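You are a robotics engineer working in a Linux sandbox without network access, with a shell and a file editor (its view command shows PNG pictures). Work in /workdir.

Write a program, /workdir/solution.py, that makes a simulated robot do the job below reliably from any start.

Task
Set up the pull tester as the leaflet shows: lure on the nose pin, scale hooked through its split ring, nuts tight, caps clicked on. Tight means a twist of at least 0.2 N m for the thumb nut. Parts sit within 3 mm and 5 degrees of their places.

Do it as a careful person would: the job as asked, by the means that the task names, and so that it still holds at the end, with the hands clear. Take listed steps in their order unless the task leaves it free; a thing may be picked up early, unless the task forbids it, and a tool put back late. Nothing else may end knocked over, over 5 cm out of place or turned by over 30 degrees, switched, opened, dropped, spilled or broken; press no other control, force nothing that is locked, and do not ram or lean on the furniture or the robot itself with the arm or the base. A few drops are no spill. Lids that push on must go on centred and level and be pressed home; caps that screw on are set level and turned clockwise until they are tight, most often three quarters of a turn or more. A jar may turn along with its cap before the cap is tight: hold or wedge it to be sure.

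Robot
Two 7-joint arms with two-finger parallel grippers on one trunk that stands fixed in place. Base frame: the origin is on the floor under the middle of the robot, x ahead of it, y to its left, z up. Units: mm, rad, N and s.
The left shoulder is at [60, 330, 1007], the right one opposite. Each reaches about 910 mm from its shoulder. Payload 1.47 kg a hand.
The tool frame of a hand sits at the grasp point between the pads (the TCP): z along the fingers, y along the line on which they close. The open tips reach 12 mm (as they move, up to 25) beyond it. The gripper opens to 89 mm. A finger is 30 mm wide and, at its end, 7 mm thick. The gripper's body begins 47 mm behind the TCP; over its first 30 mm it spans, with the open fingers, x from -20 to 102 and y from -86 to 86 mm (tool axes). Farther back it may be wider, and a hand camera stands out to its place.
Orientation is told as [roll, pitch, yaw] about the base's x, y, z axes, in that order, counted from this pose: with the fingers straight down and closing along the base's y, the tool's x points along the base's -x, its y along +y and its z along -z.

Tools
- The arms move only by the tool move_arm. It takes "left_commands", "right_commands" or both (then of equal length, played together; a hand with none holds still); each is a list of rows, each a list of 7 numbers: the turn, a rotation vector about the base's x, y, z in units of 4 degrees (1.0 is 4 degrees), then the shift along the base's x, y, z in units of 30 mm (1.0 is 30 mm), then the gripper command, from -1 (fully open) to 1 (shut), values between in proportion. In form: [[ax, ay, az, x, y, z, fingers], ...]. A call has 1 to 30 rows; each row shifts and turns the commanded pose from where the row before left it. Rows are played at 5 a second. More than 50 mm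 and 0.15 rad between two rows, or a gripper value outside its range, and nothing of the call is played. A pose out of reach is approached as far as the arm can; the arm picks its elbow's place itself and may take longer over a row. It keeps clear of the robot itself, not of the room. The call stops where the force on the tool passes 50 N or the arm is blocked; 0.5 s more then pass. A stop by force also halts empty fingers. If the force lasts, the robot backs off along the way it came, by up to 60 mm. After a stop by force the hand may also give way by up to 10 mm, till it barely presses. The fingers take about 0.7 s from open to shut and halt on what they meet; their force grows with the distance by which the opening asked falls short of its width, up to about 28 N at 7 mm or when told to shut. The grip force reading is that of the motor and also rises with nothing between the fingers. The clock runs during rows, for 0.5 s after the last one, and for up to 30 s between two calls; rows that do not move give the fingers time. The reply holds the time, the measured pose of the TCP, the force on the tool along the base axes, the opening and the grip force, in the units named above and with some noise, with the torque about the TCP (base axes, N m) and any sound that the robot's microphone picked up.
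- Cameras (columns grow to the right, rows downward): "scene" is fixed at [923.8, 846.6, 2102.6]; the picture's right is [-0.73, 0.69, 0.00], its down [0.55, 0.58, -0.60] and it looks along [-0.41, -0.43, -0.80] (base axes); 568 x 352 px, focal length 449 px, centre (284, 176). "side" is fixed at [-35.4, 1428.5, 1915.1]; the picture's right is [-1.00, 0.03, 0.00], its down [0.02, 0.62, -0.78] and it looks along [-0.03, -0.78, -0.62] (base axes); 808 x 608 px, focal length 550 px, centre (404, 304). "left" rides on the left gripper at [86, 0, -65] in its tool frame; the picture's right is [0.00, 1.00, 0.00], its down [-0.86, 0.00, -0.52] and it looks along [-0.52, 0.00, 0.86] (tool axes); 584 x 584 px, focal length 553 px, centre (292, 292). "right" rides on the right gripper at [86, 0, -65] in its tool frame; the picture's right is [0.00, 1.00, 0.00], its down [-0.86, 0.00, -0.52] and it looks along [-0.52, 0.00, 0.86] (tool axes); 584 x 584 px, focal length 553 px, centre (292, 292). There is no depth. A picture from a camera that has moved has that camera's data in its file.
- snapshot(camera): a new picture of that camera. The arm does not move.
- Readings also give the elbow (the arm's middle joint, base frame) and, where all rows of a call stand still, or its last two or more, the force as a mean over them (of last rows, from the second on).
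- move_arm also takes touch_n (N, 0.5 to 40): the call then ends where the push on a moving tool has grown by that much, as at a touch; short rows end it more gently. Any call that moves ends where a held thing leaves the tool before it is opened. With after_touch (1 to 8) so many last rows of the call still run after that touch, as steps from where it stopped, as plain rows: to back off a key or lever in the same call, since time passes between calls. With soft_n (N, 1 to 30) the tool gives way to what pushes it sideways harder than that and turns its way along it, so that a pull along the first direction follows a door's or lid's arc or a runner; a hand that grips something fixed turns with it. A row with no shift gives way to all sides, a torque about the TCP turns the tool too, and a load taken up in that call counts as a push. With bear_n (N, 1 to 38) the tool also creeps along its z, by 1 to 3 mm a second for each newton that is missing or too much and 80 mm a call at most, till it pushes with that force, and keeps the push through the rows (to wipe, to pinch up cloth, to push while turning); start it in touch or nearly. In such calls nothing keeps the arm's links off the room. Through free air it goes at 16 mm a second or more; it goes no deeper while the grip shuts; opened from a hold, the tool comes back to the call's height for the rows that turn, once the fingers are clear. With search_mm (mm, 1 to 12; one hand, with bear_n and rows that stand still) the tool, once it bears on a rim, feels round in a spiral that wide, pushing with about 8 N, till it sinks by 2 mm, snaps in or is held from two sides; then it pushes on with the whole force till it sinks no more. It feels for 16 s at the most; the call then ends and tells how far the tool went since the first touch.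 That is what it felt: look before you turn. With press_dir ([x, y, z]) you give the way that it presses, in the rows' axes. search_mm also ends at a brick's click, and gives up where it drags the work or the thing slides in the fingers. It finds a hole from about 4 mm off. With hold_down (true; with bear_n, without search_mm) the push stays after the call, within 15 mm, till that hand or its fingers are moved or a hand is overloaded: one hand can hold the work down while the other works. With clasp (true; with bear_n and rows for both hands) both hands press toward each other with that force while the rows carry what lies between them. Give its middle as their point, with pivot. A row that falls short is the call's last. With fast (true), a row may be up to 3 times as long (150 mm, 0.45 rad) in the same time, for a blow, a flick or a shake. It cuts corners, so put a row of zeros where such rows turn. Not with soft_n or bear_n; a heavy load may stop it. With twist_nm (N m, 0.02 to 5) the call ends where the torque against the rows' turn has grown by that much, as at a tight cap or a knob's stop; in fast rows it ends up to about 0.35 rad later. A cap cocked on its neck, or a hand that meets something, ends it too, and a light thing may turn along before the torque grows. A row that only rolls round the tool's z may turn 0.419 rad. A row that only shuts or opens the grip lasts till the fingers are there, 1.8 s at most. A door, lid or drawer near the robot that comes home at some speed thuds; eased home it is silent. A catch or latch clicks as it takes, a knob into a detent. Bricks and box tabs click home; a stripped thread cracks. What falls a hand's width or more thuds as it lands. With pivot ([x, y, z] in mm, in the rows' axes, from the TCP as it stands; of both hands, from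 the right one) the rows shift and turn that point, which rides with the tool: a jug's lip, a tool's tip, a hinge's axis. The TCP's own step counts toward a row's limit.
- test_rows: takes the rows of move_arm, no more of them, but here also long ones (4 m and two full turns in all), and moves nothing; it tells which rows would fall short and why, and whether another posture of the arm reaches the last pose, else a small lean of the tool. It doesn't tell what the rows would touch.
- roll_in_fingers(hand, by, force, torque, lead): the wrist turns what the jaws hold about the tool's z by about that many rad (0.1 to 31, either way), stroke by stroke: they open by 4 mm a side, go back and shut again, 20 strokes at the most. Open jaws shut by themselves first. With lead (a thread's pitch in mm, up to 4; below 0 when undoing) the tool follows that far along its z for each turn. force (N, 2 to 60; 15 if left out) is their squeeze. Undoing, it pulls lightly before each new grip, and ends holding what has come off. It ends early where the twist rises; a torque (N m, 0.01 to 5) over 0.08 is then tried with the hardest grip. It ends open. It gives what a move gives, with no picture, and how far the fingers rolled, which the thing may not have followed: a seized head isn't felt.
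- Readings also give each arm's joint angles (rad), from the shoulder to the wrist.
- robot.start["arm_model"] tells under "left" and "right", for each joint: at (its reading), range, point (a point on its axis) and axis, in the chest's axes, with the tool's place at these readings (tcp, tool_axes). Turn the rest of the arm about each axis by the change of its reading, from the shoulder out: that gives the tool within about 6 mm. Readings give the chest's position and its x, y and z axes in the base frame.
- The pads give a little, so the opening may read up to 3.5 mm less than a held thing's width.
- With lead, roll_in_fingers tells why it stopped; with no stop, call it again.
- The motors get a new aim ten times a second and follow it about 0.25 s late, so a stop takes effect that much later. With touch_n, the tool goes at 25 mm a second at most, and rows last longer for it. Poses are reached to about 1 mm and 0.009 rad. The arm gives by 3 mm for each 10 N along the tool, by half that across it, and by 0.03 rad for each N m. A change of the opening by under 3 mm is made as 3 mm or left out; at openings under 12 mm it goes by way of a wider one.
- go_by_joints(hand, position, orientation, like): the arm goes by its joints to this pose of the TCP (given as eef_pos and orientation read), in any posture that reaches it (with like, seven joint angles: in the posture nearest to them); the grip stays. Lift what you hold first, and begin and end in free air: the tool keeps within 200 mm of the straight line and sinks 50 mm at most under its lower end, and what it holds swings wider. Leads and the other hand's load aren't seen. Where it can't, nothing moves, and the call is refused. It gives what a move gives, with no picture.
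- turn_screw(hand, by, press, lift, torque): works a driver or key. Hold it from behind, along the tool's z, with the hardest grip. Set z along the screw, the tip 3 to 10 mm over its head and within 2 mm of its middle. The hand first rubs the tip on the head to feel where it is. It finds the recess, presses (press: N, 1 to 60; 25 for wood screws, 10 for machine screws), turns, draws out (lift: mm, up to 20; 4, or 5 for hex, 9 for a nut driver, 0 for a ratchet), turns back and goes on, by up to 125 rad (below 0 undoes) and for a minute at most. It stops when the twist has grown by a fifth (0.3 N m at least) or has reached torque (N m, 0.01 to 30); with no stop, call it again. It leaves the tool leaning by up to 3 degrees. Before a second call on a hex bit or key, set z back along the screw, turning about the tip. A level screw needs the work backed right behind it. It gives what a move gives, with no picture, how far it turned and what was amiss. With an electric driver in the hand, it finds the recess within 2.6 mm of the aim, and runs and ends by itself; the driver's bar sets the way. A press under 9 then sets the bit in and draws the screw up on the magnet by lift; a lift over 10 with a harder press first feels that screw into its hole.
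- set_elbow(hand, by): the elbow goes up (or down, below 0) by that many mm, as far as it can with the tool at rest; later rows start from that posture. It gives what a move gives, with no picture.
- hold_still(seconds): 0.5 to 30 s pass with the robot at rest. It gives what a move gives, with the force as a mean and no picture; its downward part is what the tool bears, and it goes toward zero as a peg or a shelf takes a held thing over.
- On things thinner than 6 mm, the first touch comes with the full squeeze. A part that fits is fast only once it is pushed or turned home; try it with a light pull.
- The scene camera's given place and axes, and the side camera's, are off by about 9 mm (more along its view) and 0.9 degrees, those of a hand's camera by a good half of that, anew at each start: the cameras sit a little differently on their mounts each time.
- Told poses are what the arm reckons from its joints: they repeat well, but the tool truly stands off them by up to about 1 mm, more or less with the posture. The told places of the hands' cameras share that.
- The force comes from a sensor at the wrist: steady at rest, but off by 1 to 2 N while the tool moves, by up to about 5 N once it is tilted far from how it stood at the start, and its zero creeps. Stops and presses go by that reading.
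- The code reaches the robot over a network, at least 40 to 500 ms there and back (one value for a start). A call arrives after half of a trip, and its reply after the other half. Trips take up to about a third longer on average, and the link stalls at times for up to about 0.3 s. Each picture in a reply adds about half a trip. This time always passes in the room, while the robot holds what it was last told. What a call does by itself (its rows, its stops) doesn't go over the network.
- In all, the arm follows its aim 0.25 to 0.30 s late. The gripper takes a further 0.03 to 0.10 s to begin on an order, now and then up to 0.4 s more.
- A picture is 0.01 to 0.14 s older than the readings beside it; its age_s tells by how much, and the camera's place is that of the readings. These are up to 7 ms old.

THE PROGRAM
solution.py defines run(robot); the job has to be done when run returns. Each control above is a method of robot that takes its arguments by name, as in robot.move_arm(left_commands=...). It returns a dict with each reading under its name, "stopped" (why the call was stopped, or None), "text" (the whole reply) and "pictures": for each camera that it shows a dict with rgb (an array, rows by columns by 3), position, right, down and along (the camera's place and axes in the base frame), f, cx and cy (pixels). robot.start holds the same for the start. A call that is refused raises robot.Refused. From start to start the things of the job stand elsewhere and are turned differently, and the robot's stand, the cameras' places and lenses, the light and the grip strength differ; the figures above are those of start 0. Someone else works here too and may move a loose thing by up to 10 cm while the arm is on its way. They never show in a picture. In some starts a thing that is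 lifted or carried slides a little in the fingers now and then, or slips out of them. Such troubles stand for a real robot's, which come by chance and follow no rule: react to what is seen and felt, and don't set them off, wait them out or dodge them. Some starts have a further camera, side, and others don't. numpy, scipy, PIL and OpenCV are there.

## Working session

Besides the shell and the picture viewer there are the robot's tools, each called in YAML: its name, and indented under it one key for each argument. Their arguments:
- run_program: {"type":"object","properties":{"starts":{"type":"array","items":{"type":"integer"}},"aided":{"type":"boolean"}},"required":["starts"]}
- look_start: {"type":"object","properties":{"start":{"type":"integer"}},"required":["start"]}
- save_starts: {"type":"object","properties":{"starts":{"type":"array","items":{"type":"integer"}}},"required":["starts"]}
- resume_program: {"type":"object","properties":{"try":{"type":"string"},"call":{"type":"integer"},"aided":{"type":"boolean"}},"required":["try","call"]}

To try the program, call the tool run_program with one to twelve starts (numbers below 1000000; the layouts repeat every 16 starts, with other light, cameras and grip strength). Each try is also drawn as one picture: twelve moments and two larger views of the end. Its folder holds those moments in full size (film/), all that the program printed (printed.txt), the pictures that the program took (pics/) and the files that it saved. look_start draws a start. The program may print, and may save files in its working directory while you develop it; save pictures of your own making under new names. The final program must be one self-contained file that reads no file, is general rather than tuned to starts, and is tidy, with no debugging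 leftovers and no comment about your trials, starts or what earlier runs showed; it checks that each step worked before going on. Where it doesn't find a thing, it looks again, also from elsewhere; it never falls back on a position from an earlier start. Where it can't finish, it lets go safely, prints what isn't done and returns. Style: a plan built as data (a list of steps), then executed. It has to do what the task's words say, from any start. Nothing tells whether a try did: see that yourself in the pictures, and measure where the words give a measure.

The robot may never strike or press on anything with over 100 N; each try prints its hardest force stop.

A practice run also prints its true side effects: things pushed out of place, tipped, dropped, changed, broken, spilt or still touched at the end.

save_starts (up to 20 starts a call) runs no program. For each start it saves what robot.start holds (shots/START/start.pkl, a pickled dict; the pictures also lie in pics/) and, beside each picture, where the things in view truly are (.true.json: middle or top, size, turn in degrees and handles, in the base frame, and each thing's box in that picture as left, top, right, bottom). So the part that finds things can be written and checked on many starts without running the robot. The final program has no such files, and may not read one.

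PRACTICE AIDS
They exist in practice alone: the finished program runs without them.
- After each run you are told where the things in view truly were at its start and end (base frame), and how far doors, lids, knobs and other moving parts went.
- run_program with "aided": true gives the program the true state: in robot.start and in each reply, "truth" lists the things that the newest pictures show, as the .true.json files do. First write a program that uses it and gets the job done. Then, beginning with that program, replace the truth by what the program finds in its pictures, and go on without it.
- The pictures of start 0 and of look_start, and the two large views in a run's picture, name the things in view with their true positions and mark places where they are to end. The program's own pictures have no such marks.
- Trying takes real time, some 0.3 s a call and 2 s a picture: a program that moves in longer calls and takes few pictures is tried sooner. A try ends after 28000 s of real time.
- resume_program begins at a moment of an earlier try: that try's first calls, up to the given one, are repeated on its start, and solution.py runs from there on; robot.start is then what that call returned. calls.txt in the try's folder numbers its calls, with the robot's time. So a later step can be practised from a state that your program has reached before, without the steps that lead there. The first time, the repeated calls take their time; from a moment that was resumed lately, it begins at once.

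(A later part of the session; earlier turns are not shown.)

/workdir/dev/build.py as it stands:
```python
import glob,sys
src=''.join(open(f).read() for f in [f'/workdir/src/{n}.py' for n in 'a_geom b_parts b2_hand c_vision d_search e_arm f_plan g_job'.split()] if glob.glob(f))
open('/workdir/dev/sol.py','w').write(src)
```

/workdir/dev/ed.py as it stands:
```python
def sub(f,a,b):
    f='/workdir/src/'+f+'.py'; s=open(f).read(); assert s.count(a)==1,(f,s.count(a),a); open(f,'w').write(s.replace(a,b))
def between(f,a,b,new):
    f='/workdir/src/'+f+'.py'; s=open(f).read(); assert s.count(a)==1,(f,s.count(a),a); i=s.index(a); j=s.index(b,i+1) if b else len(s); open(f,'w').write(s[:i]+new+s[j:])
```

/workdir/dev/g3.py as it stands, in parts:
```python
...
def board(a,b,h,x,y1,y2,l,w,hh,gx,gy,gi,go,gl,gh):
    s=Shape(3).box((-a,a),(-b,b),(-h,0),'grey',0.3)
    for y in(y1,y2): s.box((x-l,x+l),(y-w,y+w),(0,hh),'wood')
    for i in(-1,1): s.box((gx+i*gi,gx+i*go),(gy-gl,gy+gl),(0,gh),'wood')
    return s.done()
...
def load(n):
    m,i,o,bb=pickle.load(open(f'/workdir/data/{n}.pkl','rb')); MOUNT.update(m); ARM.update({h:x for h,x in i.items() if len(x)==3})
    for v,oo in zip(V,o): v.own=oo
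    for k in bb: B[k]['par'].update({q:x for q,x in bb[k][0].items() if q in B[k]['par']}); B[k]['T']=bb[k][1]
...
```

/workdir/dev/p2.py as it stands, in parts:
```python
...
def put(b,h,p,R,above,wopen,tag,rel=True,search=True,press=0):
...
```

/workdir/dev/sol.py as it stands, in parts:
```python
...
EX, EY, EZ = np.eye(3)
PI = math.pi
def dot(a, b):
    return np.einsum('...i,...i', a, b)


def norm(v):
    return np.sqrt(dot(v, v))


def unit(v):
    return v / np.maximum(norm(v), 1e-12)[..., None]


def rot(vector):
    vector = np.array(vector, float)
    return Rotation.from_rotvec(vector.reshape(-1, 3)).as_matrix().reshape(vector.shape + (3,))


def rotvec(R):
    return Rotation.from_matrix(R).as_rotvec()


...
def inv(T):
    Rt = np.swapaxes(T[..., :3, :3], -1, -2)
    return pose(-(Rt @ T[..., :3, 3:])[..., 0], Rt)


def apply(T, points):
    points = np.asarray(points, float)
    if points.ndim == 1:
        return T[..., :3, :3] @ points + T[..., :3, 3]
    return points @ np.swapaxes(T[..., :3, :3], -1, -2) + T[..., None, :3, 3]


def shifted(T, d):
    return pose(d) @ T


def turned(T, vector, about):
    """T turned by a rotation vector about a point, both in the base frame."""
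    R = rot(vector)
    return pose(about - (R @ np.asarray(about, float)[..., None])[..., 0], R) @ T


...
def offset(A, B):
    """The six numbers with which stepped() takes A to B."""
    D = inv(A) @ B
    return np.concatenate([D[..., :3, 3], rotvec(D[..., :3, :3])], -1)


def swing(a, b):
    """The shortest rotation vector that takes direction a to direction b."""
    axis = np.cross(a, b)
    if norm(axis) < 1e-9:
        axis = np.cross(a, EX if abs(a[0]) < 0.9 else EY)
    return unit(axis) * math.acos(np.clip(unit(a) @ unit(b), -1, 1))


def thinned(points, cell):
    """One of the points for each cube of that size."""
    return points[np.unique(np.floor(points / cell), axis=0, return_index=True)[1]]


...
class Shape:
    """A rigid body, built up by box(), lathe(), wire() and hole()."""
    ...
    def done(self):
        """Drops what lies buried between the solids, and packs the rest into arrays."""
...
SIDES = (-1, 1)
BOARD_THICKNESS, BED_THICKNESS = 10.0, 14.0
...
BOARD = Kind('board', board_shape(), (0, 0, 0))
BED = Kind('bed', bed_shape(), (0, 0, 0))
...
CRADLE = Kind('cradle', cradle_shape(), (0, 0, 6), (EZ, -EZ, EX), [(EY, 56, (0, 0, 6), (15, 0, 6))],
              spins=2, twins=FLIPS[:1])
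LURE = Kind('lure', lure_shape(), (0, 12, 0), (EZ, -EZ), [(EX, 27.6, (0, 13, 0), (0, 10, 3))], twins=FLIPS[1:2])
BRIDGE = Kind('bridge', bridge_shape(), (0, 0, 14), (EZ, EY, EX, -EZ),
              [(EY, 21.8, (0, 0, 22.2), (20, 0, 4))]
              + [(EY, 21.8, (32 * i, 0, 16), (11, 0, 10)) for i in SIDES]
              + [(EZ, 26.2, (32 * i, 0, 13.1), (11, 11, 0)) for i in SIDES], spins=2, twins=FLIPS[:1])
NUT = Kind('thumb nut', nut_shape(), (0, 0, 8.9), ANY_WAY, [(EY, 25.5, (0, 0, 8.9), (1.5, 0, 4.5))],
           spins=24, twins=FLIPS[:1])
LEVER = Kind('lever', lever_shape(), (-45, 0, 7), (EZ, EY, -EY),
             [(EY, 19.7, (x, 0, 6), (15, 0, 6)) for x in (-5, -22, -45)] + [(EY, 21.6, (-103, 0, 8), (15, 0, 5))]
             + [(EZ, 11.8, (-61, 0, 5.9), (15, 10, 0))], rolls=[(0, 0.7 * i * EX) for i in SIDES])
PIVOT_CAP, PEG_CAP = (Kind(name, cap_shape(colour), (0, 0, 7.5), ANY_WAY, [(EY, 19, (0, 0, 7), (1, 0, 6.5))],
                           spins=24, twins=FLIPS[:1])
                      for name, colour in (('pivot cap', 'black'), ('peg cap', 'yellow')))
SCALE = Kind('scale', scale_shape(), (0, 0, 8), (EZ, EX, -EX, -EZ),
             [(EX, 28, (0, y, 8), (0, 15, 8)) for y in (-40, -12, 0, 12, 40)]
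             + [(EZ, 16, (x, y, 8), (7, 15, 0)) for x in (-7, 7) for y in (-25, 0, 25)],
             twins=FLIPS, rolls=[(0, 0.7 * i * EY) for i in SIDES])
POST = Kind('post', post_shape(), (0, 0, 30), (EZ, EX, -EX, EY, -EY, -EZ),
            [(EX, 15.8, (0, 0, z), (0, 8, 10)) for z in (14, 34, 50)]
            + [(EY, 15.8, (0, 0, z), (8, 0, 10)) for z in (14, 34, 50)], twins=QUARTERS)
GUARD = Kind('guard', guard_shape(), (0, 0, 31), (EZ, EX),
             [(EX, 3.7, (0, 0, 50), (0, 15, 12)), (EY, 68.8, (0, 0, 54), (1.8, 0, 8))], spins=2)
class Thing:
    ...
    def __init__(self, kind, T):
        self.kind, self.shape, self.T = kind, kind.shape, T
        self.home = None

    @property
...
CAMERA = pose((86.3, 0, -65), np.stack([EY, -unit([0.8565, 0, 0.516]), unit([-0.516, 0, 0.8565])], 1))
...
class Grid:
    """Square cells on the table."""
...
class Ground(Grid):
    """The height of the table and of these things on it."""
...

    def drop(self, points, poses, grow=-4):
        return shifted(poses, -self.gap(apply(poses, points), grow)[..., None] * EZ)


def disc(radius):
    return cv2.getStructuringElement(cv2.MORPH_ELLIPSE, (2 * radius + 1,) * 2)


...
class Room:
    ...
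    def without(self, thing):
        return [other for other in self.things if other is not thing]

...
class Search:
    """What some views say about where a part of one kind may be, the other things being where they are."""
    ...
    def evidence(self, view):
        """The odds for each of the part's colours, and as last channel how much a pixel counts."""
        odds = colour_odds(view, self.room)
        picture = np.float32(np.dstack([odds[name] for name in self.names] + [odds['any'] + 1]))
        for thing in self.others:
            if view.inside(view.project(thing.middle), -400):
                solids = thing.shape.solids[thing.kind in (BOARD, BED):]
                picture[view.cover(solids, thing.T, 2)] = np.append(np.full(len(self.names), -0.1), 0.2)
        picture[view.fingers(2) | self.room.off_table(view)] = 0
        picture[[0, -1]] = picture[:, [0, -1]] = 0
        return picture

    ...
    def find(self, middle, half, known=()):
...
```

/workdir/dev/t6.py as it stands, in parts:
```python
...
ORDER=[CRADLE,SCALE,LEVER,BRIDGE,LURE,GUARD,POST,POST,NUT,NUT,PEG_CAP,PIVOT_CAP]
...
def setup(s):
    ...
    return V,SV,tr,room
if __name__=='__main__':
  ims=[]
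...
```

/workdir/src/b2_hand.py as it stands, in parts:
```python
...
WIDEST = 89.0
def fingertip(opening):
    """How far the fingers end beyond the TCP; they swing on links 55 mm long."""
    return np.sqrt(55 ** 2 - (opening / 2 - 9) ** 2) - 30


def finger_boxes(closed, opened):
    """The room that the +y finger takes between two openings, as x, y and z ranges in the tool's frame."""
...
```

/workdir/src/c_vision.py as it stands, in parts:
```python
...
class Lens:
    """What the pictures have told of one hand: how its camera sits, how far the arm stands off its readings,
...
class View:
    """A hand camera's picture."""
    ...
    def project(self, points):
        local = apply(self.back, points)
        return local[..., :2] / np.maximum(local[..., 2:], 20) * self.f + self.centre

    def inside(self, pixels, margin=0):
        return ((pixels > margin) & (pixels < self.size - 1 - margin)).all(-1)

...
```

```bash
cd /workdir; ls runs; for f in runs/*/mylog.txt; do n=$(grep -c stroke $f); [ $n -gt 0 ] && echo $f $n; done; f=$(grep -l stroke runs/*/mylog.txt | tail -1); grep -v "^back\|^  dt" $f | cut -c1-260 | sed -n '4,12p;22,34p;52,90p'; python3 - <<'E'
import pickle
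s=pickle.load(open('/workdir/shots/0/start.pkl','rb')); print([k for k in s]); print(s['pictures']['left'].keys())
E
```

```text
002_start1
003_start1
004_start1
005_start5
006_start5
007_start21
007_start5
007_start7
007_start8
008_start5
009_start0
009_start1
009_start10
009_start2
009_start3
009_start4
009_start6
009_start7
009_start8
009_start9
runs/009_start8/mylog.txt 25
dict_keys(['stopped', 'text', 'taken', 'truth', 'pictures']) taken
cradle touch 21.3 [704.8, 149.9, 786.6] [0.002, 0.003, -3.142] F [-0.3, 0.2, 0.3] M [-0.01, 0.02, 0.01] w 56.0 27.9 stopped in row 13 (left hand): the force on the tool changed by as much as was asked; the commanded pose now lies on the row's line, as far alon
lure grip 34.1 [619.6, 145.8, 779.2] [-0.005, 0.0, 1.482] F [0.0, 0.4, -0.1] M [-0.05, 0.0, 0.0] w 27.6 27.3 
lure up 35.6 [620.3, 145.7, 900.9] [-0.002, 0.003, 1.482] F [0.1, 0.5, 0.1] M [-0.07, 0.01, 0.01] w 27.6 27.9 
lure hover 39.6 [704.9, 150.2, 852.1] [0.002, -0.002, 1.578] F [-0.1, 0.3, 0.3] M [-0.05, -0.03, 0.0] w 27.6 27.8 
lure touch 42.7 [705.9, 150.0, 804.3] [0.002, -0.002, 1.569] F [-0.4, 0.2, 3.0] M [0.02, -0.03, 0.01] w 27.6 28.7 
bridge grip 53.5 [646.8, 461.9, 782.4] [0.0, 0.0, 3.054] F [-0.2, 0.5, 0.3] M [-0.05, -0.03, 0.02] w 22.0 27.6 
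bridge up 54.9 [648.0, 461.7, 900.2] [0.0, 0.0, 3.053] F [-0.2, 0.5, -0.6] M [-0.06, -0.03, 0.0] w 22.0 27.7 
bridge hover 61.2 [705.4, 150.3, 867.3] [0.0, 0.002, 3.136] F [-0.4, 0.3, -0.8] M [-0.04, -0.06, 0.01] w 22.0 27.7 
first 111.2 [733.2, 154.3, 838.0] [-0.005, 0.522, 2.108] F [-3.0, 1.0, 3.6] M [-0.05, 0.0, 0.02] w 24.8 17.7 
stroke0 120.5 [733.4, 153.7, 835.0] [0.0, 0.522, 2.108] F [-1.5, 0.5, 0.2] M [-0.01, -0.05, 0.03] w 26.0 21.6 
stroke1 129.5 [733.3, 154.0, 834.9] [0.004, 0.522, 2.106] F [-4.0, 2.0, 0.3] M [0.03, -0.03, 0.04] w 24.8 16.9 
stroke2 137.7 [733.3, 154.1, 835.2] [0.002, 0.529, 2.11] F [-2.0, -1.1, 0.7] M [-0.05, 0.03, 0.04] w 26.0 21.9 
stroke3 146.3 [733.1, 154.3, 835.2] [0.0, 0.526, 2.103] F [-2.0, -0.5, 0.3] M [0.0, -0.06, 0.04] w 24.8 16.5 
stroke4 154.6 [733.3, 154.3, 835.5] [0.0, 0.525, 2.105] F [-1.6, 0.0, 1.9] M [-0.02, -0.04, 0.04] w 26.0 21.2 
stroke5 163.4 [732.5, 155.1, 834.7] [0.0, 0.524, 2.109] F [-1.9, -0.5, 0.1] M [-0.02, -0.04, 0.03] w 24.8 16.8 
stroke6 171.9 [732.8, 154.6, 835.0] [-0.002, 0.526, 2.103] F [-2.4, 0.5, 0.1] M [-0.04, -0.01, -0.02] w 26.0 21.0 
stroke7 181.0 [732.9, 154.4, 834.7] [-0.002, 0.525, 2.107] F [-2.9, 0.5, 0.1] M [-0.03, -0.07, 0.03] w 24.8 16.5 
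stroke8 189.1 [732.6, 155.0, 834.7] [0.004, 0.531, 2.103] F [-3.0, 0.3, 0.1] M [-0.04, 0.03, 0.01] w 26.0 23.8 
stroke9 197.9 [732.7, 155.1, 835.0] [0.002, 0.529, 2.105] F [-2.8, 0.1, 0.2] M [-0.03, 0.05, 0.01] w 24.8 16.2 
stroke10 206.4 [732.8, 155.1, 834.3] [0.002, 0.529, 2.108] F [0.2, -2.2, -0.1] M [-0.12, -0.06, 0.01] w 26.0 21.2 
stroke11 215.3 [732.2, 156.2, 835.7] [0.003, 0.524, 2.103] F [-3.3, -1.0, 1.7] M [-0.03, -0.06, 0.03] w 24.8 16.6 
tight 344.8 [727.9, 156.6, 845.8] [-0.007, 0.529, 2.412] F [-1.1, 0.4, -0.1] M [-0.05, -0.17, 0.04] w 0.0 22.9 
tight 347.1 [727.8, 156.4, 845.8] [-0.007, 0.529, 2.379] F [-0.9, 0.6, 0.0] M [-0.06, -0.14, 0.02] w 0.0 22.2 
tight 349.5 [728.5, 157.1, 846.1] [-0.009, 0.529, 2.339] F [-1.0, 0.5, 0.1] M [-0.05, -0.14, 0.02] w 0.0 22.1 
tight 351.8 [728.5, 157.3, 845.8] [-0.009, 0.529, 2.304] F [-0.9, 0.6, 0.1] M [-0.05, -0.13, 0.03] w 0.0 22.3 
tight 354.1 [728.8, 157.6, 846.0] [-0.009, 0.529, 2.269] F [-1.0, 0.5, -0.1] M [-0.06, -0.14, 0.03] w 0.0 22.6 
tight 356.3 [728.7, 157.5, 846.1] [-0.009, 0.528, 2.237] F [-1.0, 0.6, 0.0] M [-0.06, -0.14, 0.03] w 0.0 22.7 
tight 358.6 [729.4, 157.9, 845.9] [-0.009, 0.529, 2.202] F [-0.8, 0.5, 0.0] M [-0.06, -0.11, 0.03] w 0.0 22.9 
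tight 360.9 [729.3, 158.0, 845.9] [-0.009, 0.527, 2.163] F [-0.9, 0.6, -0.1] M [-0.08, -0.14, 0.03] w 0.0 22.8 
tight 363.2 [729.5, 158.1, 846.0] [-0.009, 0.529, 2.127] F [-0.8, 0.6, 0.0] M [-0.07, -0.12, 0.03] w 0.0 22.7 
lever grip 375.8 [658.8, -215.7, 776.4] [0.0, -0.004, -1.571] F [-1.1, 0.1, 0.6] M [-0.01, -0.15, 0.01] w 20.0 28.1 
lever up 377.3 [660.9, -215.2, 900.0] [-0.005, 0.002, -1.571] F [-0.7, 0.3, 0.0] M [-0.04, -0.1, 0.02] w 20.0 27.6 
lever hover 382.7 [690.2, -87.0, 822.6] [0.0, 0.002, -3.142] F [-1.0, 0.2, -0.3] M [-0.02, -0.17, 0.02] w 20.0 27.7 
lever touch 384.6 [690.5, -86.9, 811.8] [-0.002, 0.005, -3.141] F [-1.4, 0.1, 0.5] M [-0.01, -0.22, 0.0] w 20.0 28.3 stopped in row 5 (right hand): the force on the tool changed by as much as was asked; the commanded pose now lies on the row's line, as far alo
lever search 390.1 [688.7, -87.4, 802.5] [-0.009, 0.157, -3.136] F [-1.7, 0.0, 0.3] M [-0.01, -0.17, 0.0] w 20.0 27.7 the right tool went since the first touch: [-1.9, -0.6, -9.4] / stopped in row 3 (right hand): it sank and bears again, or is held from two si
lever touch2 391.3 [689.0, -87.1, 802.9] [-0.009, 0.145, -3.138] F [-1.9, 0.2, 0.6] M [-0.03, -0.2, 0.0] w 20.0 28.1 stopped in row 2 (right hand): the force on the tool changed by as much as was asked; the commanded pose now lies on the row's line, as far alo
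cap grip 402.7 [787.4, -298.3, 769.0] [0.0, 0.263, 3.142] F [-1.1, -0.2, 0.0] M [0.01, -0.15, 0.02] w 18.8 28.0 
cap up 404.9 [787.8, -299.3, 899.0] [-0.002, 0.263, 3.142] F [-1.0, 0.1, -0.3] M [-0.03, -0.15, 0.01] w 18.8 27.9 
cap hover 410.3 [729.4, -85.9, 829.8] [-0.002, 0.267, 3.142] F [-2.4, 0.1, 2.8] M [-0.05, -0.17, -0.01] w 18.8 28.3 
cap touch 412.0 [730.4, -86.3, 828.5] [-0.004, 0.271, 3.14] F [-2.2, 0.3, 2.6] M [-0.04, -0.18, 0.0] w 18.8 27.5 stopped in row 3 (right hand): the force on the tool changed by as much as was asked; the commanded pose now lies on the row's line, as far along a
cap press 413.9 [730.6, -86.6, 828.5] [-0.003, 0.263, 3.14] F [-1.3, 0.5, 3.2] M [-0.05, -0.2, 0.0] w 18.8 28.4 
cap press 415.4 [731.0, -86.2, 828.0] [-0.002, 0.265, 3.14] F [-0.9, -0.4, 3.7] M [-0.06, -0.22, 0.0] w 18.8 28.5 
cap press 417.0 [731.3, -86.3, 827.5] [-0.003, 0.265, 3.14] F [-0.6, 0.1, 4.0] M [-0.03, -0.22, 0.0] w 18.8 27.9 
cap press 418.5 [731.8, -86.5, 826.9] [-0.004, 0.267, 3.14] F [-1.0, 0.1, 4.9] M [-0.05, -0.22, 0.0] w 18.8 28.0 
cap press 420.1 [731.7, -86.4, 826.9] [-0.004, 0.269, 3.14] F [-1.1, -0.6, 6.4] M [-0.07, -0.2, 0.0] w 18.8 27.9 
cap press 421.6 [731.8, -86.4, 826.8] [-0.003, 0.265, 3.14] F [-2.8, -0.8, 7.8] M [-0.06, -0.11, 0.01] w 18.8 28.2 
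cap press 423.1 [731.8, -86.2, 826.8] [-0.003, 0.269, 3.14] F [-2.4, -1.1, 8.6] M [-0.1, -0.15, 0.0] w 18.8 28.6 
cap press 424.6 [731.8, -86.2, 826.8] [-0.005, 0.271, 3.14] F [-2.2, -0.6, 10.7] M [-0.06, -0.16, 0.0] w 18.8 27.7 
cap press 426.2 [732.6, -86.0, 826.7] [-0.005, 0.271, 3.14] F [-2.5, -0.8, 11.6] M [-0.08, -0.12, 0.01] w 18.8 28.0 
cap press 427.8 [733.0, -85.9, 826.6] [-0.005, 0.272, 3.14] F [-2.5, -1.0, 12.3] M [-0.06, -0.16, 0.01] w 18.8 27.7 
cap press 429.3 [733.6, -86.1, 826.3] [-0.005, 0.274, 3.138] F [-1.8, -1.0, 12.3] M [-0.05, -0.18, 0.02] w 18.8 27.7 
cap press 430.8 [733.6, -86.1, 826.3] [-0.007, 0.276, 3.138] F [-1.6, -0.8, 13.8] M [-0.05, -0.18, 0.02] w 18.8 28.0 
scale grip 443.2 [730.5, -239.7, 789.8] [0.0, 0.001, -1.571] F [-1.1, 0.2, 0.3] M [-0.03, -0.16, 0.01] w 28.1 27.7 
scale up 444.7 [729.3, -240.2, 900.8] [0.0, -0.005, -1.571] F [-1.2, 0.1, -0.5] M [-0.03, -0.2, -0.01] w 28.1 27.8 
REFUSED it found no way there; nothing moved
scale hover 448.3 [703.7, -8.1, 845.1] [0.002, 0.0, -1.571] F [-1.1, 0.0, -1.0] M [0.0, -0.17, 0.01] w 28.1 28.3 
scale touch 450.2 [705.1, -8.1, 835.9] [0.002, 0.001, -1.571] F [-1.1, 0.2, -0.8] M [-0.03, -0.15, 0.0] w 28.1 28.0 stopped in row 4 (right hand): the force on the tool changed by as much as was asked; the commanded pose now lies on the row's line, as far alon
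scale search 452.8 [703.8, -7.9, 828.6] [0.004, -0.019, -1.564] F [-1.3, -0.3, 0.2] M [-0.05, -0.15, -0.02] w 28.1 27.8 the right tool went since the first touch: [-1.3, 0.0, -5.7] / stopped in row 3 (right hand): it sank and bears again, or is held from two s
scale touch2 454.1 [703.8, -8.5, 827.6] [0.002, -0.016, -1.567] F [-1.2, 0.3, 2.2] M [-0.29, -0.14, -0.01] w 28.1 27.7 stopped in row 3 (right hand): the force on the tool changed by as much as was asked; the commanded pose now lies on the row's line, as far a
pegcap grip 465.6 [514.3, 35.2, 775.1] [0.0, 0.002, -3.14] F [-0.8, 0.3, 1.6] M [-0.02, -0.18, 0.01] w 18.8 27.6 
['stopped', 'text', 'time', 'left_eef_pos', 'left_orientation', 'left_contact_force', 'left_ft_torque', 'left_gripper_width', 'left_finger_force', 'left_joint angles', 'left_elbow', 'right_eef_pos', 'right_orientation', 'right_contact_force', 'right_ft_torque', 'right_gripper_width', 'right_finger_force', 'right_joint angles', 'right_elbow', 'chest position', 'chest axes', 'pictures', 'arm_model']
dict_keys(['position', 'right', 'down', 'along', 'f', 'cx', 'cy', 'age_s', 'rgb'])
```

```bash
cd /workdir/src; cat > e_arm.py <<'E'


# ---------------------------------------------------------------------------
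# The arms
# ---------------------------------------------------------------------------

class Setback(Exception):
    """Something did not go as it should; the step is taken up again from a new look."""


DOWN = np.diag([-1.0, 1.0, -1.0])
SHOULDER = (60, 330, 0)
LINKS = np.array([(0, 0, 0), (0, 0, 293), (52.5, 0, 0), (-77.5, 0, 342.5), (0, 0, 0), (-76, 0, 97), (0, 0, 149.8)])
REACH = 642.0               # of the wrist from the shoulder
STEEPEST = 1.1              # lean of the tool
CARRY_HEIGHT = 115.0        # over the table, for the lowest point of a hand and its load
QUICK, STEADY, SLOW = 40.0, 5.0, 1.5      # mm in a row


class Arm:
    def __init__(self, robot, name, readings):
        self.robot, self.name, self.readings = robot, name, readings
        self.side = 1 if name == 'left' else -1
        self.shoulder = readings['chest position'] + np.multiply(SHOULDER, (1, self.side, 1))
        self.lens, self.biases = Lens(), []
        self.opening, self.parked = WIDEST, False
        self.held = self.grip = None        # the thing in the fingers, and its pose in the tool's frame

    # -- geometry, for postures with the elbow straight up

    def joints(self, T):
        """The joint angles for these poses of the tool, and the wrist's distance from the shoulder."""
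        upper, fore = LINKS[1] + LINKS[2], LINKS[3]
        a, b, z = norm(upper), norm(fore), T[..., :3, 2]
        flange = T[..., :3, 3] - (LINKS[5] + LINKS[6])[2] * z - self.shoulder
        along = unit(flange)
        for _ in range(8):
            aside = unit(dot(along, z)[..., None] * z - along)
            wrist = flange - LINKS[5, 0] * aside
            span = np.clip(norm(wrist), 100, a + b - 0.01)
            heading, slope = np.arctan2(wrist[..., 1], wrist[..., 0]), np.arccos(unit(wrist)[..., 2])
            lift = slope - np.arccos((a * a + span ** 2 - b * b) / (2 * a * span)) - math.atan2(upper[0], upper[2])
            drop = slope + np.arccos((b * b + span ** 2 - a * a) / (2 * b * span)) - math.atan2(fore[0], fore[2])
            along = np.stack([np.sin(drop) * np.cos(heading), np.sin(drop) * np.sin(heading), np.cos(drop)], -1)
        elbow, bend, x = np.stack([-np.sin(heading), np.cos(heading), 0 * heading], -1), np.cross(z, aside), T[..., :3, 0]
        twist = np.arctan2(dot(np.cross(elbow, bend), along), dot(elbow, bend))
        roll = np.arctan2(dot(np.cross(x, aside), z), -dot(aside, x))
        return np.stack([-self.side * heading, lift, 0 * lift, drop - lift, -self.side * twist,
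                         np.arccos(np.clip(dot(along, z), -1, 1)), -self.side * roll], -1), norm(wrist)

    def tool(self, joints):
        T = pose(self.shoulder)
        for i, link in enumerate(LINKS):
            T = T @ pose(R=rot(joints[..., i, None] * (EY if i % 2 else -self.side * EZ))) @ pose(link)
        return T @ pose(R=rot(PI * EZ))

    def strain(self, T):
        """A cost for each pose of the tool: it grows near the arm's limits and is infinite beyond them."""
        q, span = self.joints(T)
        left = np.min([(REACH - span) / 30, (span - 260) / 60, (2.85 - np.abs(q[..., 6])) / 0.4,
                       (q[..., 5] - 0.25) / 0.25, (2.6 - q[..., 5]) / 0.3, (1.9 - np.abs(q[..., 4])) / 0.5], axis=0)
        return np.where(left > 0, np.maximum(1 - left, 0), np.inf)

    def raised(self, T, rise):
        """That pose so much higher, and drawn in toward the shoulder as far as the reach needs it."""
        T = shifted(T, rise * EZ)
        for _ in range(40):
            if self.joints(T)[1] > REACH:
                T = shifted(T, 3 * unit((self.shoulder - T[:3, 3]) * (1, 1, 0)))
        return T

    def outline(self):
        """Points on the hand and on its load, in the tool's frame."""
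        load = [apply(self.grip, self.held.shape.skin)] if self.held else []
        return np.vstack([hand_outline()] + load)

    def above(self, T, table):
        return self.raised(T, max(0.0, table + CARRY_HEIGHT - apply(T, self.outline())[:, 2].min()))

    # -- readings

    def read(self, what):
        return np.array(self.readings[f'{self.name}_{what}'], float)

    @property
    def T(self):
        return pose(self.read('eef_pos') + self.lens.shift,
                    Rotation.from_euler('xyz', self.read('orientation')).as_matrix() @ DOWN)

    def look(self):
        picture = self.robot.snapshot(camera=self.name)['pictures'][self.name]
        self.biases.append(picture['position'] + self.lens.shift - apply(self.T, CAMERA[:3, 3]))
        return View(picture, self.lens, np.median(self.biases, axis=0), float(self.read('gripper_width')))

    # -- moves

    def call(self, control, **arguments):
        """Runs a control, and tells whether it was stopped."""
        self.parked = False
        try:
            self.readings.update(control(**arguments))
        except self.robot.Refused as refusal:
            raise Setback(f'a move was refused ({refusal})') from None
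        if self.held:
            self.held.T = self.T @ self.grip
            if self.read('gripper_width') < min(hold[1] for hold in self.held.kind.holds) * 0.5:
                thing, self.held = self.held, None
                thing.sure = False
                raise Setback(f'the {thing.kind.name} slipped out of the fingers')
        return bool(self.readings['stopped'])

    def play(self, steps, **options):
        """Plays rows of (turn, shift) in rad and mm, and tells whether they were stopped."""
        rows = [[*map(float, turn / math.radians(4)), *map(float, shift / 30), 1 - 2 * float(self.opening) / WIDEST]
                for turn, shift in steps]
        return any(self.call(self.robot.move_arm, **{f'{self.name}_commands': rows[i:i + 30]}, **options)
                   for i in range(0, len(rows), 30))

    def stay(self, rows=1, **options):
        return self.play([(np.zeros(3), np.zeros(3))] * rows, **options)

    def follow(self, legs, **options):
        """Goes in straight lines through (pose, mm in a row) pairs, and tells whether it was stopped."""
        steps, at = [], self.T
        for T, pace in legs:
            turn, shift, at = rotvec(T[:3, :3] @ at[:3, :3].T), T[:3, 3] - at[:3, 3], T
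            count = math.ceil(max(norm(shift) / pace, norm(turn) / min(0.14, pace / 50), 0.1))
            steps += [(turn / count, shift / count)] * count
        return self.play(steps, **options)

    def move(self, *legs, **options):
        if self.follow(legs, **options):
            raise Setback('the hand met something on its way')

    def fingers(self, opening):
        self.opening = min(opening, WIDEST)
        self.stay()

    def clearance(self, route, ground):
        """By how much the hand and its load clear the room when the joints turn evenly from pose to pose."""
        ends = np.vstack([self.read('joint angles'), self.joints(np.array(route))[0]])
        path = np.linspace(ends[:-1], ends[1:], 16).reshape(-1, 7)
        points = apply(self.tool(path), self.outline())
        return min(ground.gap(points, 20).min(), points[..., 2].min() - ground.table - 75)

    def travel(self, T, ground):
        """Goes there through free air: straight, or else by way of higher poses."""
        def back(T):
            return self.raised(shifted(T, -120 * EX * (T[0, 3] > 500)), 130)

        routes = [[T], [self.raised(self.T, 50), T], [self.raised(T, 50), T], [back(T), T], [back(self.T), T],
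                  [self.raised(self.T, 70), self.raised(T, 70), T], [back(self.T), back(T), T]]
        routes = [route for route in routes if len(route) == 1 or np.isfinite(self.strain(np.array(route[:-1]))).all()]
        for stop in max(routes, key=lambda route: min(self.clearance(route, ground), 15) - 2 * len(route)):
            angles = Rotation.from_matrix(stop[:3, :3] @ DOWN).as_euler('xyz')
            if self.call(self.robot.go_by_joints, hand=self.name, position=(stop[:3, 3] - self.lens.shift).tolist(),
                         orientation=angles.tolist(), like=self.joints(stop)[0].tolist()):
                raise Setback('the arm was stopped on its way')
        self.stay()

    def park(self, ground):
        if not self.parked:
            self.travel(pose(self.shoulder + (330, 60 * self.side, 80), rot(PI * EZ) @ DOWN), ground)
            self.parked = True
E
cat >> b2_hand.py <<'E'


BODY_BOXES = np.array([[(-22, 32), (-53, 53), (-100, -47)], [(-37, 37), (-53, 53), (-165, -100)],
                       [(-56, -28), (-19, 19), (-124, -84)], [(72, 112), (-17, 17), (-105, -64)],
                       [(30, 80), (-6, 6), (-135, -90)], [(-55, 55), (-55, 55), (-300, -165)]])


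def hand_boxes(closed, opened):
    """The four boxes of the fingers' ends, then those of the rest of the hand."""
    return np.array([box * [[1], [i], [1]] for box in finger_boxes(closed, opened) for i in SIDES] + list(BODY_BOXES))


def box_points(boxes, step):
    s = Shape(step)
    for box in boxes:
        s.box(*box, 'black')
    return s.done().cloud


@functools.cache
def hand_points(closed, opened):
    """Points on the fingers' ends, and points on the rest of the hand."""
    boxes = hand_boxes(closed, opened)
    return box_points(boxes[:4], 4), np.vstack([box_points(boxes[4:-1], 13), box_points(boxes[-1:], 25)])


@functools.cache
def hand_outline():
    """A few points that span the hand at any opening."""
    return np.array([corner for box in hand_boxes(0, WIDEST) for corner in itertools.product(*box)])
E
cat > f_plan.py <<'E'


# ---------------------------------------------------------------------------
# Choosing views, grasps and places to set a part down between two grasps
# ---------------------------------------------------------------------------

SLACK = 4.5     # between an open finger and the part


def facing(eyes, target, ups):
    """The poses of the tool for which the camera looks from each eye at the target."""
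    along = unit(target - eyes)
    right = unit(np.cross(along, ups))
    return pose(eyes, np.stack([right, np.cross(along, right), along], -1)) @ inv(CAMERA)


def choose_view(arms, target, distance, ground, taken, rolled=0.0):
    """An arm and a pose from which it sees the target, well apart from the views already taken.

    `rolled` is the weight of having the camera turned differently about its own axis too."""
    far, slant, heading, roll = (a.ravel() for a in np.meshgrid(
        (1, 1.2, 1.5, 2), (0.2, 0.45, 0.7), np.arange(12) * PI / 6, np.arange(8) * PI / 4))
    rays = np.column_stack([np.sin(slant) * np.cos(heading), np.sin(slant) * np.sin(heading), np.cos(slant)])
    tools = facing(target + distance * far[:, None] * rays, target, rot(roll[:, None] * EZ) @ EX)
    points = apply(tools, hand_outline())
    free = (tools[:, 2, 2] < -math.cos(STEEPEST)) & (ground.gap(points, 20) > 20)
    free &= points[..., 2].min(1) > ground.table + 95
    sight = target + rays[:, None] * np.arange(15, 200, 6)[:, None]
    costs = 3 * far + 2 * np.abs(slant - 0.47) + 3 * (ground.gap(sight) < 0) + np.where(free, 0, np.inf)
    for view in taken:
        costs += 4 * np.maximum(1 - np.arccos(np.clip(rays @ unit(view.eye - target), -1, 1)) / 0.9, 0)
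        costs += rolled * np.maximum(tools[:, :3, 1] @ view.tool[:3, 1], 0)
    costs = np.array([costs + arm.strain(tools) + 1.5 * arm.parked
                      + 0.6 * np.abs(arm.joints(tools)[0] - arm.read('joint angles')).max(1) for arm in arms])
    which, best = np.unravel_index(costs.argmin(), costs.shape)
    if np.isinf(costs[which, best]):
        raise Setback('no hand can look there')
    return arms[which], tools[best]


@functools.cache
class Grasps:
    """The ways to grip a kind of part: the tool's pose in the part's frame, the width, where the pads bear, a cost."""

    def __init__(self, kind):
        found = [grasp for hold in kind.holds for grasp in self.around(kind, *hold)]
        self.T, self.width, self.spot, self.cost = map(np.array, zip(*found))

    @staticmethod
    def around(kind, axis, width, centre, half):
        face = np.unique(np.array(list(itertools.product(np.linspace(-1, 1, 7), repeat=3))) * half, axis=0)
        boxes = np.sort(hand_boxes(width + 1, width + 2 * SLACK), axis=-1)
        cloud = thinned(kind.shape.cloud, 4) - centre
        for y, angle in itertools.product((axis, -axis), np.arange(36) * PI / 18):
            z = rot(angle * axis) @ np.roll(axis, 1)
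            R = np.stack([np.cross(y, z), y, z], 1)
            spots, body = face @ R, cloud @ R
            for aside, depth in itertools.product((-10, -5, 0, 5, 10), (3.2, 5, 7.5, 11, 16, 24)):
                tip = spots[:, 2].min() + depth
                inset = np.minimum(15 - np.abs(spots[:, 0] - aside), tip - spots[:, 2])
                if inset.max() < 3 or tip > spots[:, 2].max() + 8 or (abs(aside) == 5 and not kind.round):
                    continue
                origin = np.array([aside, 0, tip - fingertip(width)])
                local = (body - origin)[:, None]
                if ((local > boxes[..., 0]) & (local < boxes[..., 1])).all(-1).any():
                    continue
                touched = face[inset > 0] + centre
                spot = touched.mean(0)
                cost = 6 / inset.max() + 4 / (2 + norm(touched.std(0))) + norm(spot - kind.middle) / 60
                yield pose(centre + R @ origin, R), width, spot, cost


def approach(T):
    """The way along which the open fingers leave a part: as near to straight up as their planes allow."""
    return unit(EZ - T[2, 1] * T[:3, 1])


def rate_tools(arms, tools, widths, ground, rise):
    """A cost for each arm and each pose of the tool; infinite where it can't get there, or rise from there."""
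    costs = np.full((len(arms), len(tools)), np.inf)
    left = np.flatnonzero(tools[:, 2, 2] < -math.cos(STEEPEST))
    left = left[apply(tools[left], hand_outline()[32:])[..., 2].min(1) > ground.table - 15]
    costs[:, left] = [np.maximum(arm.strain(tools[left]), arm.strain(shifted(tools[left], rise * EZ))) for arm in arms]
    for width in np.unique(widths):
        for points, grow, least, ample in zip(hand_points(width, width + 2 * SLACK), (2, 8), (1.2, 4), (3, 10)):
            left = np.flatnonzero(np.isfinite(costs).any(0) & (widths == width))
            for some in np.array_split(left, 1 + len(left) // 500):
                gap = ground.gap(apply(tools[some], points), grow)
                costs[:, some] += np.where(gap > least, np.maximum(1 - gap / ample, 0), np.inf)
    return costs + 3 * (1 + tools[:, 2, 2])


class Station:
    """A pose of a part, and what it costs each arm to have each grasp on it there."""

    def __init__(self, arms, kind, T, ground, rise=30):
        grasps = Grasps(kind)
        self.T, tools = T, (T @ kind.spins)[:, None] @ grasps.T
        costs = rate_tools(arms, tools.reshape(-1, 4, 4), np.tile(grasps.width, len(tools)), ground, rise)
        costs = costs.reshape(len(arms), len(tools), -1) + 2 * np.abs(tools[..., 2, 1]) * kind.round
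        self.costs, self.spins = costs.min(1), kind.spins[costs.argmin(1)]

    def pose(self, which):
        return self.T @ self.spins[which]


def free_places(kind, R, room, ground):
    """Poses with about this tilt on flat, empty spots that both arms reach."""
    grid = Grid((570, 0), (130, 220), 10.0)
    spots = grid.points(0).reshape(-1, 3)
    for yaw in np.arange(0, 2 * PI, 2 * PI if kind.round and abs(R[2, 2]) > 0.9 else PI / 6):
        poses = pose(spots - rot(yaw * EZ) @ R @ kind.middle, rot(yaw * EZ) @ R)
        space = ground.space(room)[ground.index(apply(poses, kind.shape.skin))].min(1)
        merit = np.minimum(space, 40) - np.abs(spots[:, 1]) / 12 - np.maximum(spots[:, 0] - 580, 0) / 5
        merit[space < 10] = -np.inf
        if np.isfinite(merit.max()):
            yield ground.drop(kind.shape.hull, poses[merit.argmax()], 0)


def stopovers(arms, kind, room, ground):
    """(station where the part is let go, station where it then lies, cost) for each way to set it down."""
    for i, rest in enumerate(kind.rests):
        size = np.ptp(kind.shape.hull @ rest.T, axis=0)
        for T in free_places(kind, rest, room, ground):
            lying = Station(arms, kind, T, ground)
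            yield lying, lying, 3 + 0.5 * size[2] / size[:2].min()
            for lean in (lean for index, lean in kind.rolls if index == i):
                leaning = ground.drop(kind.shape.hull, turned(T, T[:3, :3] @ lean, apply(T, kind.middle)), 0)
                yield Station(arms, kind, leaning, ground), lying, 5


def plan_carry(arms, thing, goal, room, last_costs, doubts):
    """The next carry on the cheapest way to the goal, a Station.

    Returns the arm, the grasp's number, the part's pose as that grasp takes it, and where to take it (None: the goal)."""
    kind, ground = thing.kind, Ground(room.table, room.without(thing))
    start, grip = Station(arms, kind, thing.T, ground), Grasps(kind).cost + doubts
    stations, onward = [goal], [goal.costs + last_costs]
    if (start.costs + grip + onward[0]).min() > 7:
        ways = list(stopovers(arms, kind, room, ground))
        stations += [put for put, _, _ in ways]
        for _ in range(4):
            best = np.min(onward, axis=0) + grip
            onward = onward[:1] + [put.costs + cost + (get.costs + best).min() for put, get, cost in ways]
    totals = start.costs + grip + np.array(onward)
    where, *which = np.unravel_index(totals.argmin(), totals.shape)
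    if np.isinf(totals.min()):
        raise Setback(f'no grasp takes the {thing.kind.name} to its place')
    which = tuple(which)
    return arms[which[0]], which[1], start.pose(which), stations[where].pose(which), where == 0
E
cd ../dev; python3 - <<'E'
from ed import *
sub('d_search','''    def drop(self, points''','''    def space(self, room):
        """For each cell, how far the bare table or the bare board reaches around it."""
        if 'space' not in self.grown:
            bare = cv2.erode(np.uint8(room.bare), disc(4))[room.grid.index(self.points(0))]
            levels = (bare & (np.abs(self.grown[0] - z) < 0.5) for z in (room.table, room.table + BOARD_THICKNESS))
            self.grown['space'] = sum(cv2.distanceTransform(level, cv2.DIST_L2, 3) for level in levels)
        return self.grown['space']

    def drop(self, points''')
sub('b_parts',"        self.home = None\n","        self.home, self.sure = None, False\n")
E
cat > t8.py <<'E'
from t6 import *
def mkarms():
    s=pickle.load(open('/workdir/shots/0/start.pkl','rb')); return [Arm(None,n,s) for n in('left','right')]
GOAL={CRADLE:((0,107,0),58),LURE:((0,104,21),25),BRIDGE:((0,107,12),45),NUT:((32,107,44),12),LEVER:((30,-130,0),28),PIVOT_CAP:((30,-130,12),15),SCALE:((0,-51,18.2),30),PEG_CAP:((0,-130,31),15),POST:((-36,59,0),20),GUARD:((-36,22,14),52)}
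if __name__=='__main__':
  arms=mkarms()
  a=arms[0]; T=pose((600,100,850),rot([.3,.2,2.5])@DOWN); print(offset(a.tool(a.joints(T)[0]),T), offset(a.tool(a.read('joint angles')),a.T))
  for k in GOAL: t0=time.time(); g=Grasps(k); print(k.name,len(g.T),'%.1fs'%(time.time()-t0),g.cost.min().round(2),end='; ')
  for s in sys.argv[1:]:
    V,SV,tr,room=setup(s); print('\n==',s)
    for k in ORDER:
        th=Search(k,SV,room,room.things).find(room.board.T[:3,3],(270,560))
        if th: room.things.append(th)
    for k,(p,up) in GOAL.items():
        th=[t for t in room.things if t.kind is k][0]; t0=time.time(); txt=''
        for n in range(4):
            g=Ground(room.table,room.without(th)); goal=Station(arms,k,room.bed.T@pose(p),g,up)
            try: arm,i,A,B,last=plan_carry(arms,th,goal,room,0,0)
            except Setback as e: txt+=' FAIL start %s goal %s'%(np.isfinite(Station(arms,k,th.T,g).costs).sum(1),np.isfinite(goal.costs).sum(1)); break
            G=Grasps(k).T[i]; lean=lambda T:np.degrees(np.arccos(-T[2,2]))*np.sign(T[2,0]+1e-6)
            txt+=' | %s c%.1f w%.0f %.0f>%.0f '%(arm.name[0],Grasps(k).cost[i],Grasps(k).width[i],lean(A@G),lean(B@G))+('' if last else str(B[:2,3].round())+' tilt%.0f'%np.degrees(np.arccos(np.clip(B[2,2],-1,1))))
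            th.T=B
            if last: break
            if k.leaning(B)>.1: th.T=g.drop(k.shape.hull,B@pose(R=B[:3,:3].T@rot(swing(B[:3,2],EZ))@B[:3,:3]),0)
        th.T=room.bed.T@pose(p); th.home=pose(p)
        print('  ',k.name,txt,'%.1fs'%(time.time()-t0),flush=True)
E
sed -i 's/for thing in (BOARD, BED)/XX/' /dev/null; python3 - <<'E'
from ed import *
sub('d_search',"solids = thing.shape.solids[thing.kind in (BOARD, BED):]","solids = thing.shape.solids[thing.kind is BED:]")
sub('d_search',"            if view.inside(view.project(thing.middle), -400):","            if thing.kind is not BOARD and view.inside(view.project(thing.middle), -400):")
E
python3 build.py; (timeout 500 python3 t8.py 0 1 2 3 > /tmp/a.txt 2>&1 & sleep 2; timeout 500 python3 t8.py 4 9 10 > /tmp/b.txt 2>&1; wait); cat /tmp/a.txt /tmp/b.txt
```

```text
[-0. -0.  0.  0. -0. -0.] [-0.23  0.03 -0.4  -0.   -0.    0.  ]
cradle 1140 1.3s 0.74; lure 1036 0.8s 0.86; bridge 5572 3.5s 0.88; thumb nut 1628 0.3s 1.17; lever 4066 3.0s 0.75; pivot cap 1608 0.4s 1.03; scale 10036 10.8s 0.73; peg cap 1608 0.6s 1.03; post 7392 4.0s 0.85; guard 2178 2.1s 0.97; 
== 0
   cradle  | l c1.4 w56 10>10  0.3s
   lure  | l c2.6 w28 -10>-10  0.3s
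   bridge  | l c1.5 w22 -0>0  0.6s
   thumb nut  | l c1.7 w26 20>20  1.8s
   lever  | r c2.0 w20 21>10  0.3s
   pivot cap  | r c2.3 w19 30>30  1.2s
   scale  | r c1.2 w28 34>30  0.4s
   peg cap  | r c1.7 w19 10>10  1.4s
   post  | r c1.0 w16 -20>-20  0.4s
   guard  | l c1.1 w4 20>20  0.4s

== 1
   cradle  | l c1.4 w56 10>10  0.2s
   lure  | l c2.5 w28 13>0  0.2s
   bridge  | l c1.4 w22 1>10  0.5s
   thumb nut  | l c1.8 w26 20>20  2.3s
   lever  | r c1.9 w22 6>0  0.3s
   pivot cap  | r c1.7 w19 30>30  1.2s
   scale  | r c0.8 w28 3>0 [ 670. -210.] tilt0 | r c1.0 w28 40>40  11.1s
   peg cap  | r c1.8 w19 20>20  1.8s
   post  | l c0.9 w16 -20>-20  0.6s
   guard  | l c1.1 w4 -23>-20  0.4s

== 2
   cradle  | l c1.4 w56 10>10  0.2s
   lure  | l c1.9 w28 8>0  0.2s
   bridge  | l c1.4 w26 -30>60 [642.  23.] tilt90 | r c1.4 w22 -40>50  11.7s
   thumb nut  | l c1.7 w26 -20>-20  2.0s
   lever  | r c1.5 w20 20>20  0.3s
   pivot cap  | r c1.7 w19 30>30  1.6s
   scale  | r c0.8 w28 -17>-10 [540.   0.] tilt0 | l c1.0 w28 30>30  13.5s
   peg cap  | l c1.7 w19 -30>-30  1.8s
   post  | l c1.2 w16 -50>-50  0.7s
   guard  | l c1.1 w4 10>10  0.4s

== 3
   cradle  | l c1.4 w56 10>10  0.2s
   lure  | l c2.6 w28 -8>-10  0.2s
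   bridge  | l c1.4 w22 -11>-20  0.4s
   thumb nut  | l c1.7 w26 20>20  2.8s
   lever  | r c2.1 w22 -0>0  0.2s
   pivot cap  | r c1.8 w19 20>20  1.3s
   scale  FAIL start [0 0] goal [  8 330] 10.5s
   peg cap  | r c2.3 w19 30>30  1.3s
   post  | r c1.4 w16 48>-50  0.4s
   guard  | l c1.1 w4 -20>-20  0.4s
[-0. -0.  0.  0. -0. -0.] [-0.23  0.03 -0.4  -0.   -0.    0.  ]
cradle 1140 1.5s 0.74; lure 1036 0.8s 0.86; bridge 5572 5.0s 0.88; thumb nut 1628 0.6s 1.17; lever 4066 4.6s 0.75; pivot cap 1608 0.4s 1.03; scale 10036 9.5s 0.73; peg cap 1608 0.5s 1.03; post 7392 4.1s 0.85; guard 2178 1.6s 0.97; 
== 4
   cradle  | l c1.3 w56 0>0  0.2s
   lure  FAIL start [0 0] goal [18  0] 1.2s
   bridge  | l c1.3 w22 -0>0  0.3s
   thumb nut  | l c1.3 w26 -0>0  1.6s
   lever  | r c2.1 w22 0>0  0.3s
   pivot cap  | r c1.7 w19 10>10  1.4s
   scale  FAIL start [0 0] goal [527 440] 11.1s
   peg cap  | r c1.7 w19 -10>-10  1.9s
   post  | l c0.8 w16 0>-0  0.9s
   guard  | l c1.1 w4 0>-0  0.6s

== 9
   cradle  | l c1.3 w56 0>0  0.2s
   lure  | l c1.7 w28 4>-10  0.2s
   bridge  | l c1.7 w26 -40>50 [594. 110.] tilt90 | r c1.4 w22 -40>50  14.0s
   thumb nut  | l c1.8 w26 20>20  1.8s
   lever  | r c1.9 w22 -0>0  0.3s
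   pivot cap  | r c1.7 w19 10>10  1.8s
   scale  | r c1.1 w16 0>50 [ 630. -185.] tilt40 | r c0.8 w28 10>10  12.1s
   peg cap  | r c1.2 w19 -0>0  2.0s
   post  | l c0.8 w16 0>0  0.6s
   guard  | l c1.1 w4 0>0  0.5s

== 10
   cradle  | l c1.6 w56 20>20  0.2s
   lure  | r c1.7 w28 11>10  0.2s
   bridge  | r c1.3 w22 0>0  0.4s
   thumb nut  | r c1.7 w26 20>20  1.7s
   lever  | r c1.3 w20 0>0  0.2s
   pivot cap  | r c1.2 w19 -0>-0  1.2s
   scale  | r c1.2 w28 22>20  0.3s
   peg cap  | r c1.2 w19 -0>-0  1.5s
   post  | r c0.8 w16 -0>-0  0.4s
   guard  | r c1.1 w4 -0>-0  0.3ssed: couldn't edit /dev/null: not a regular file
```

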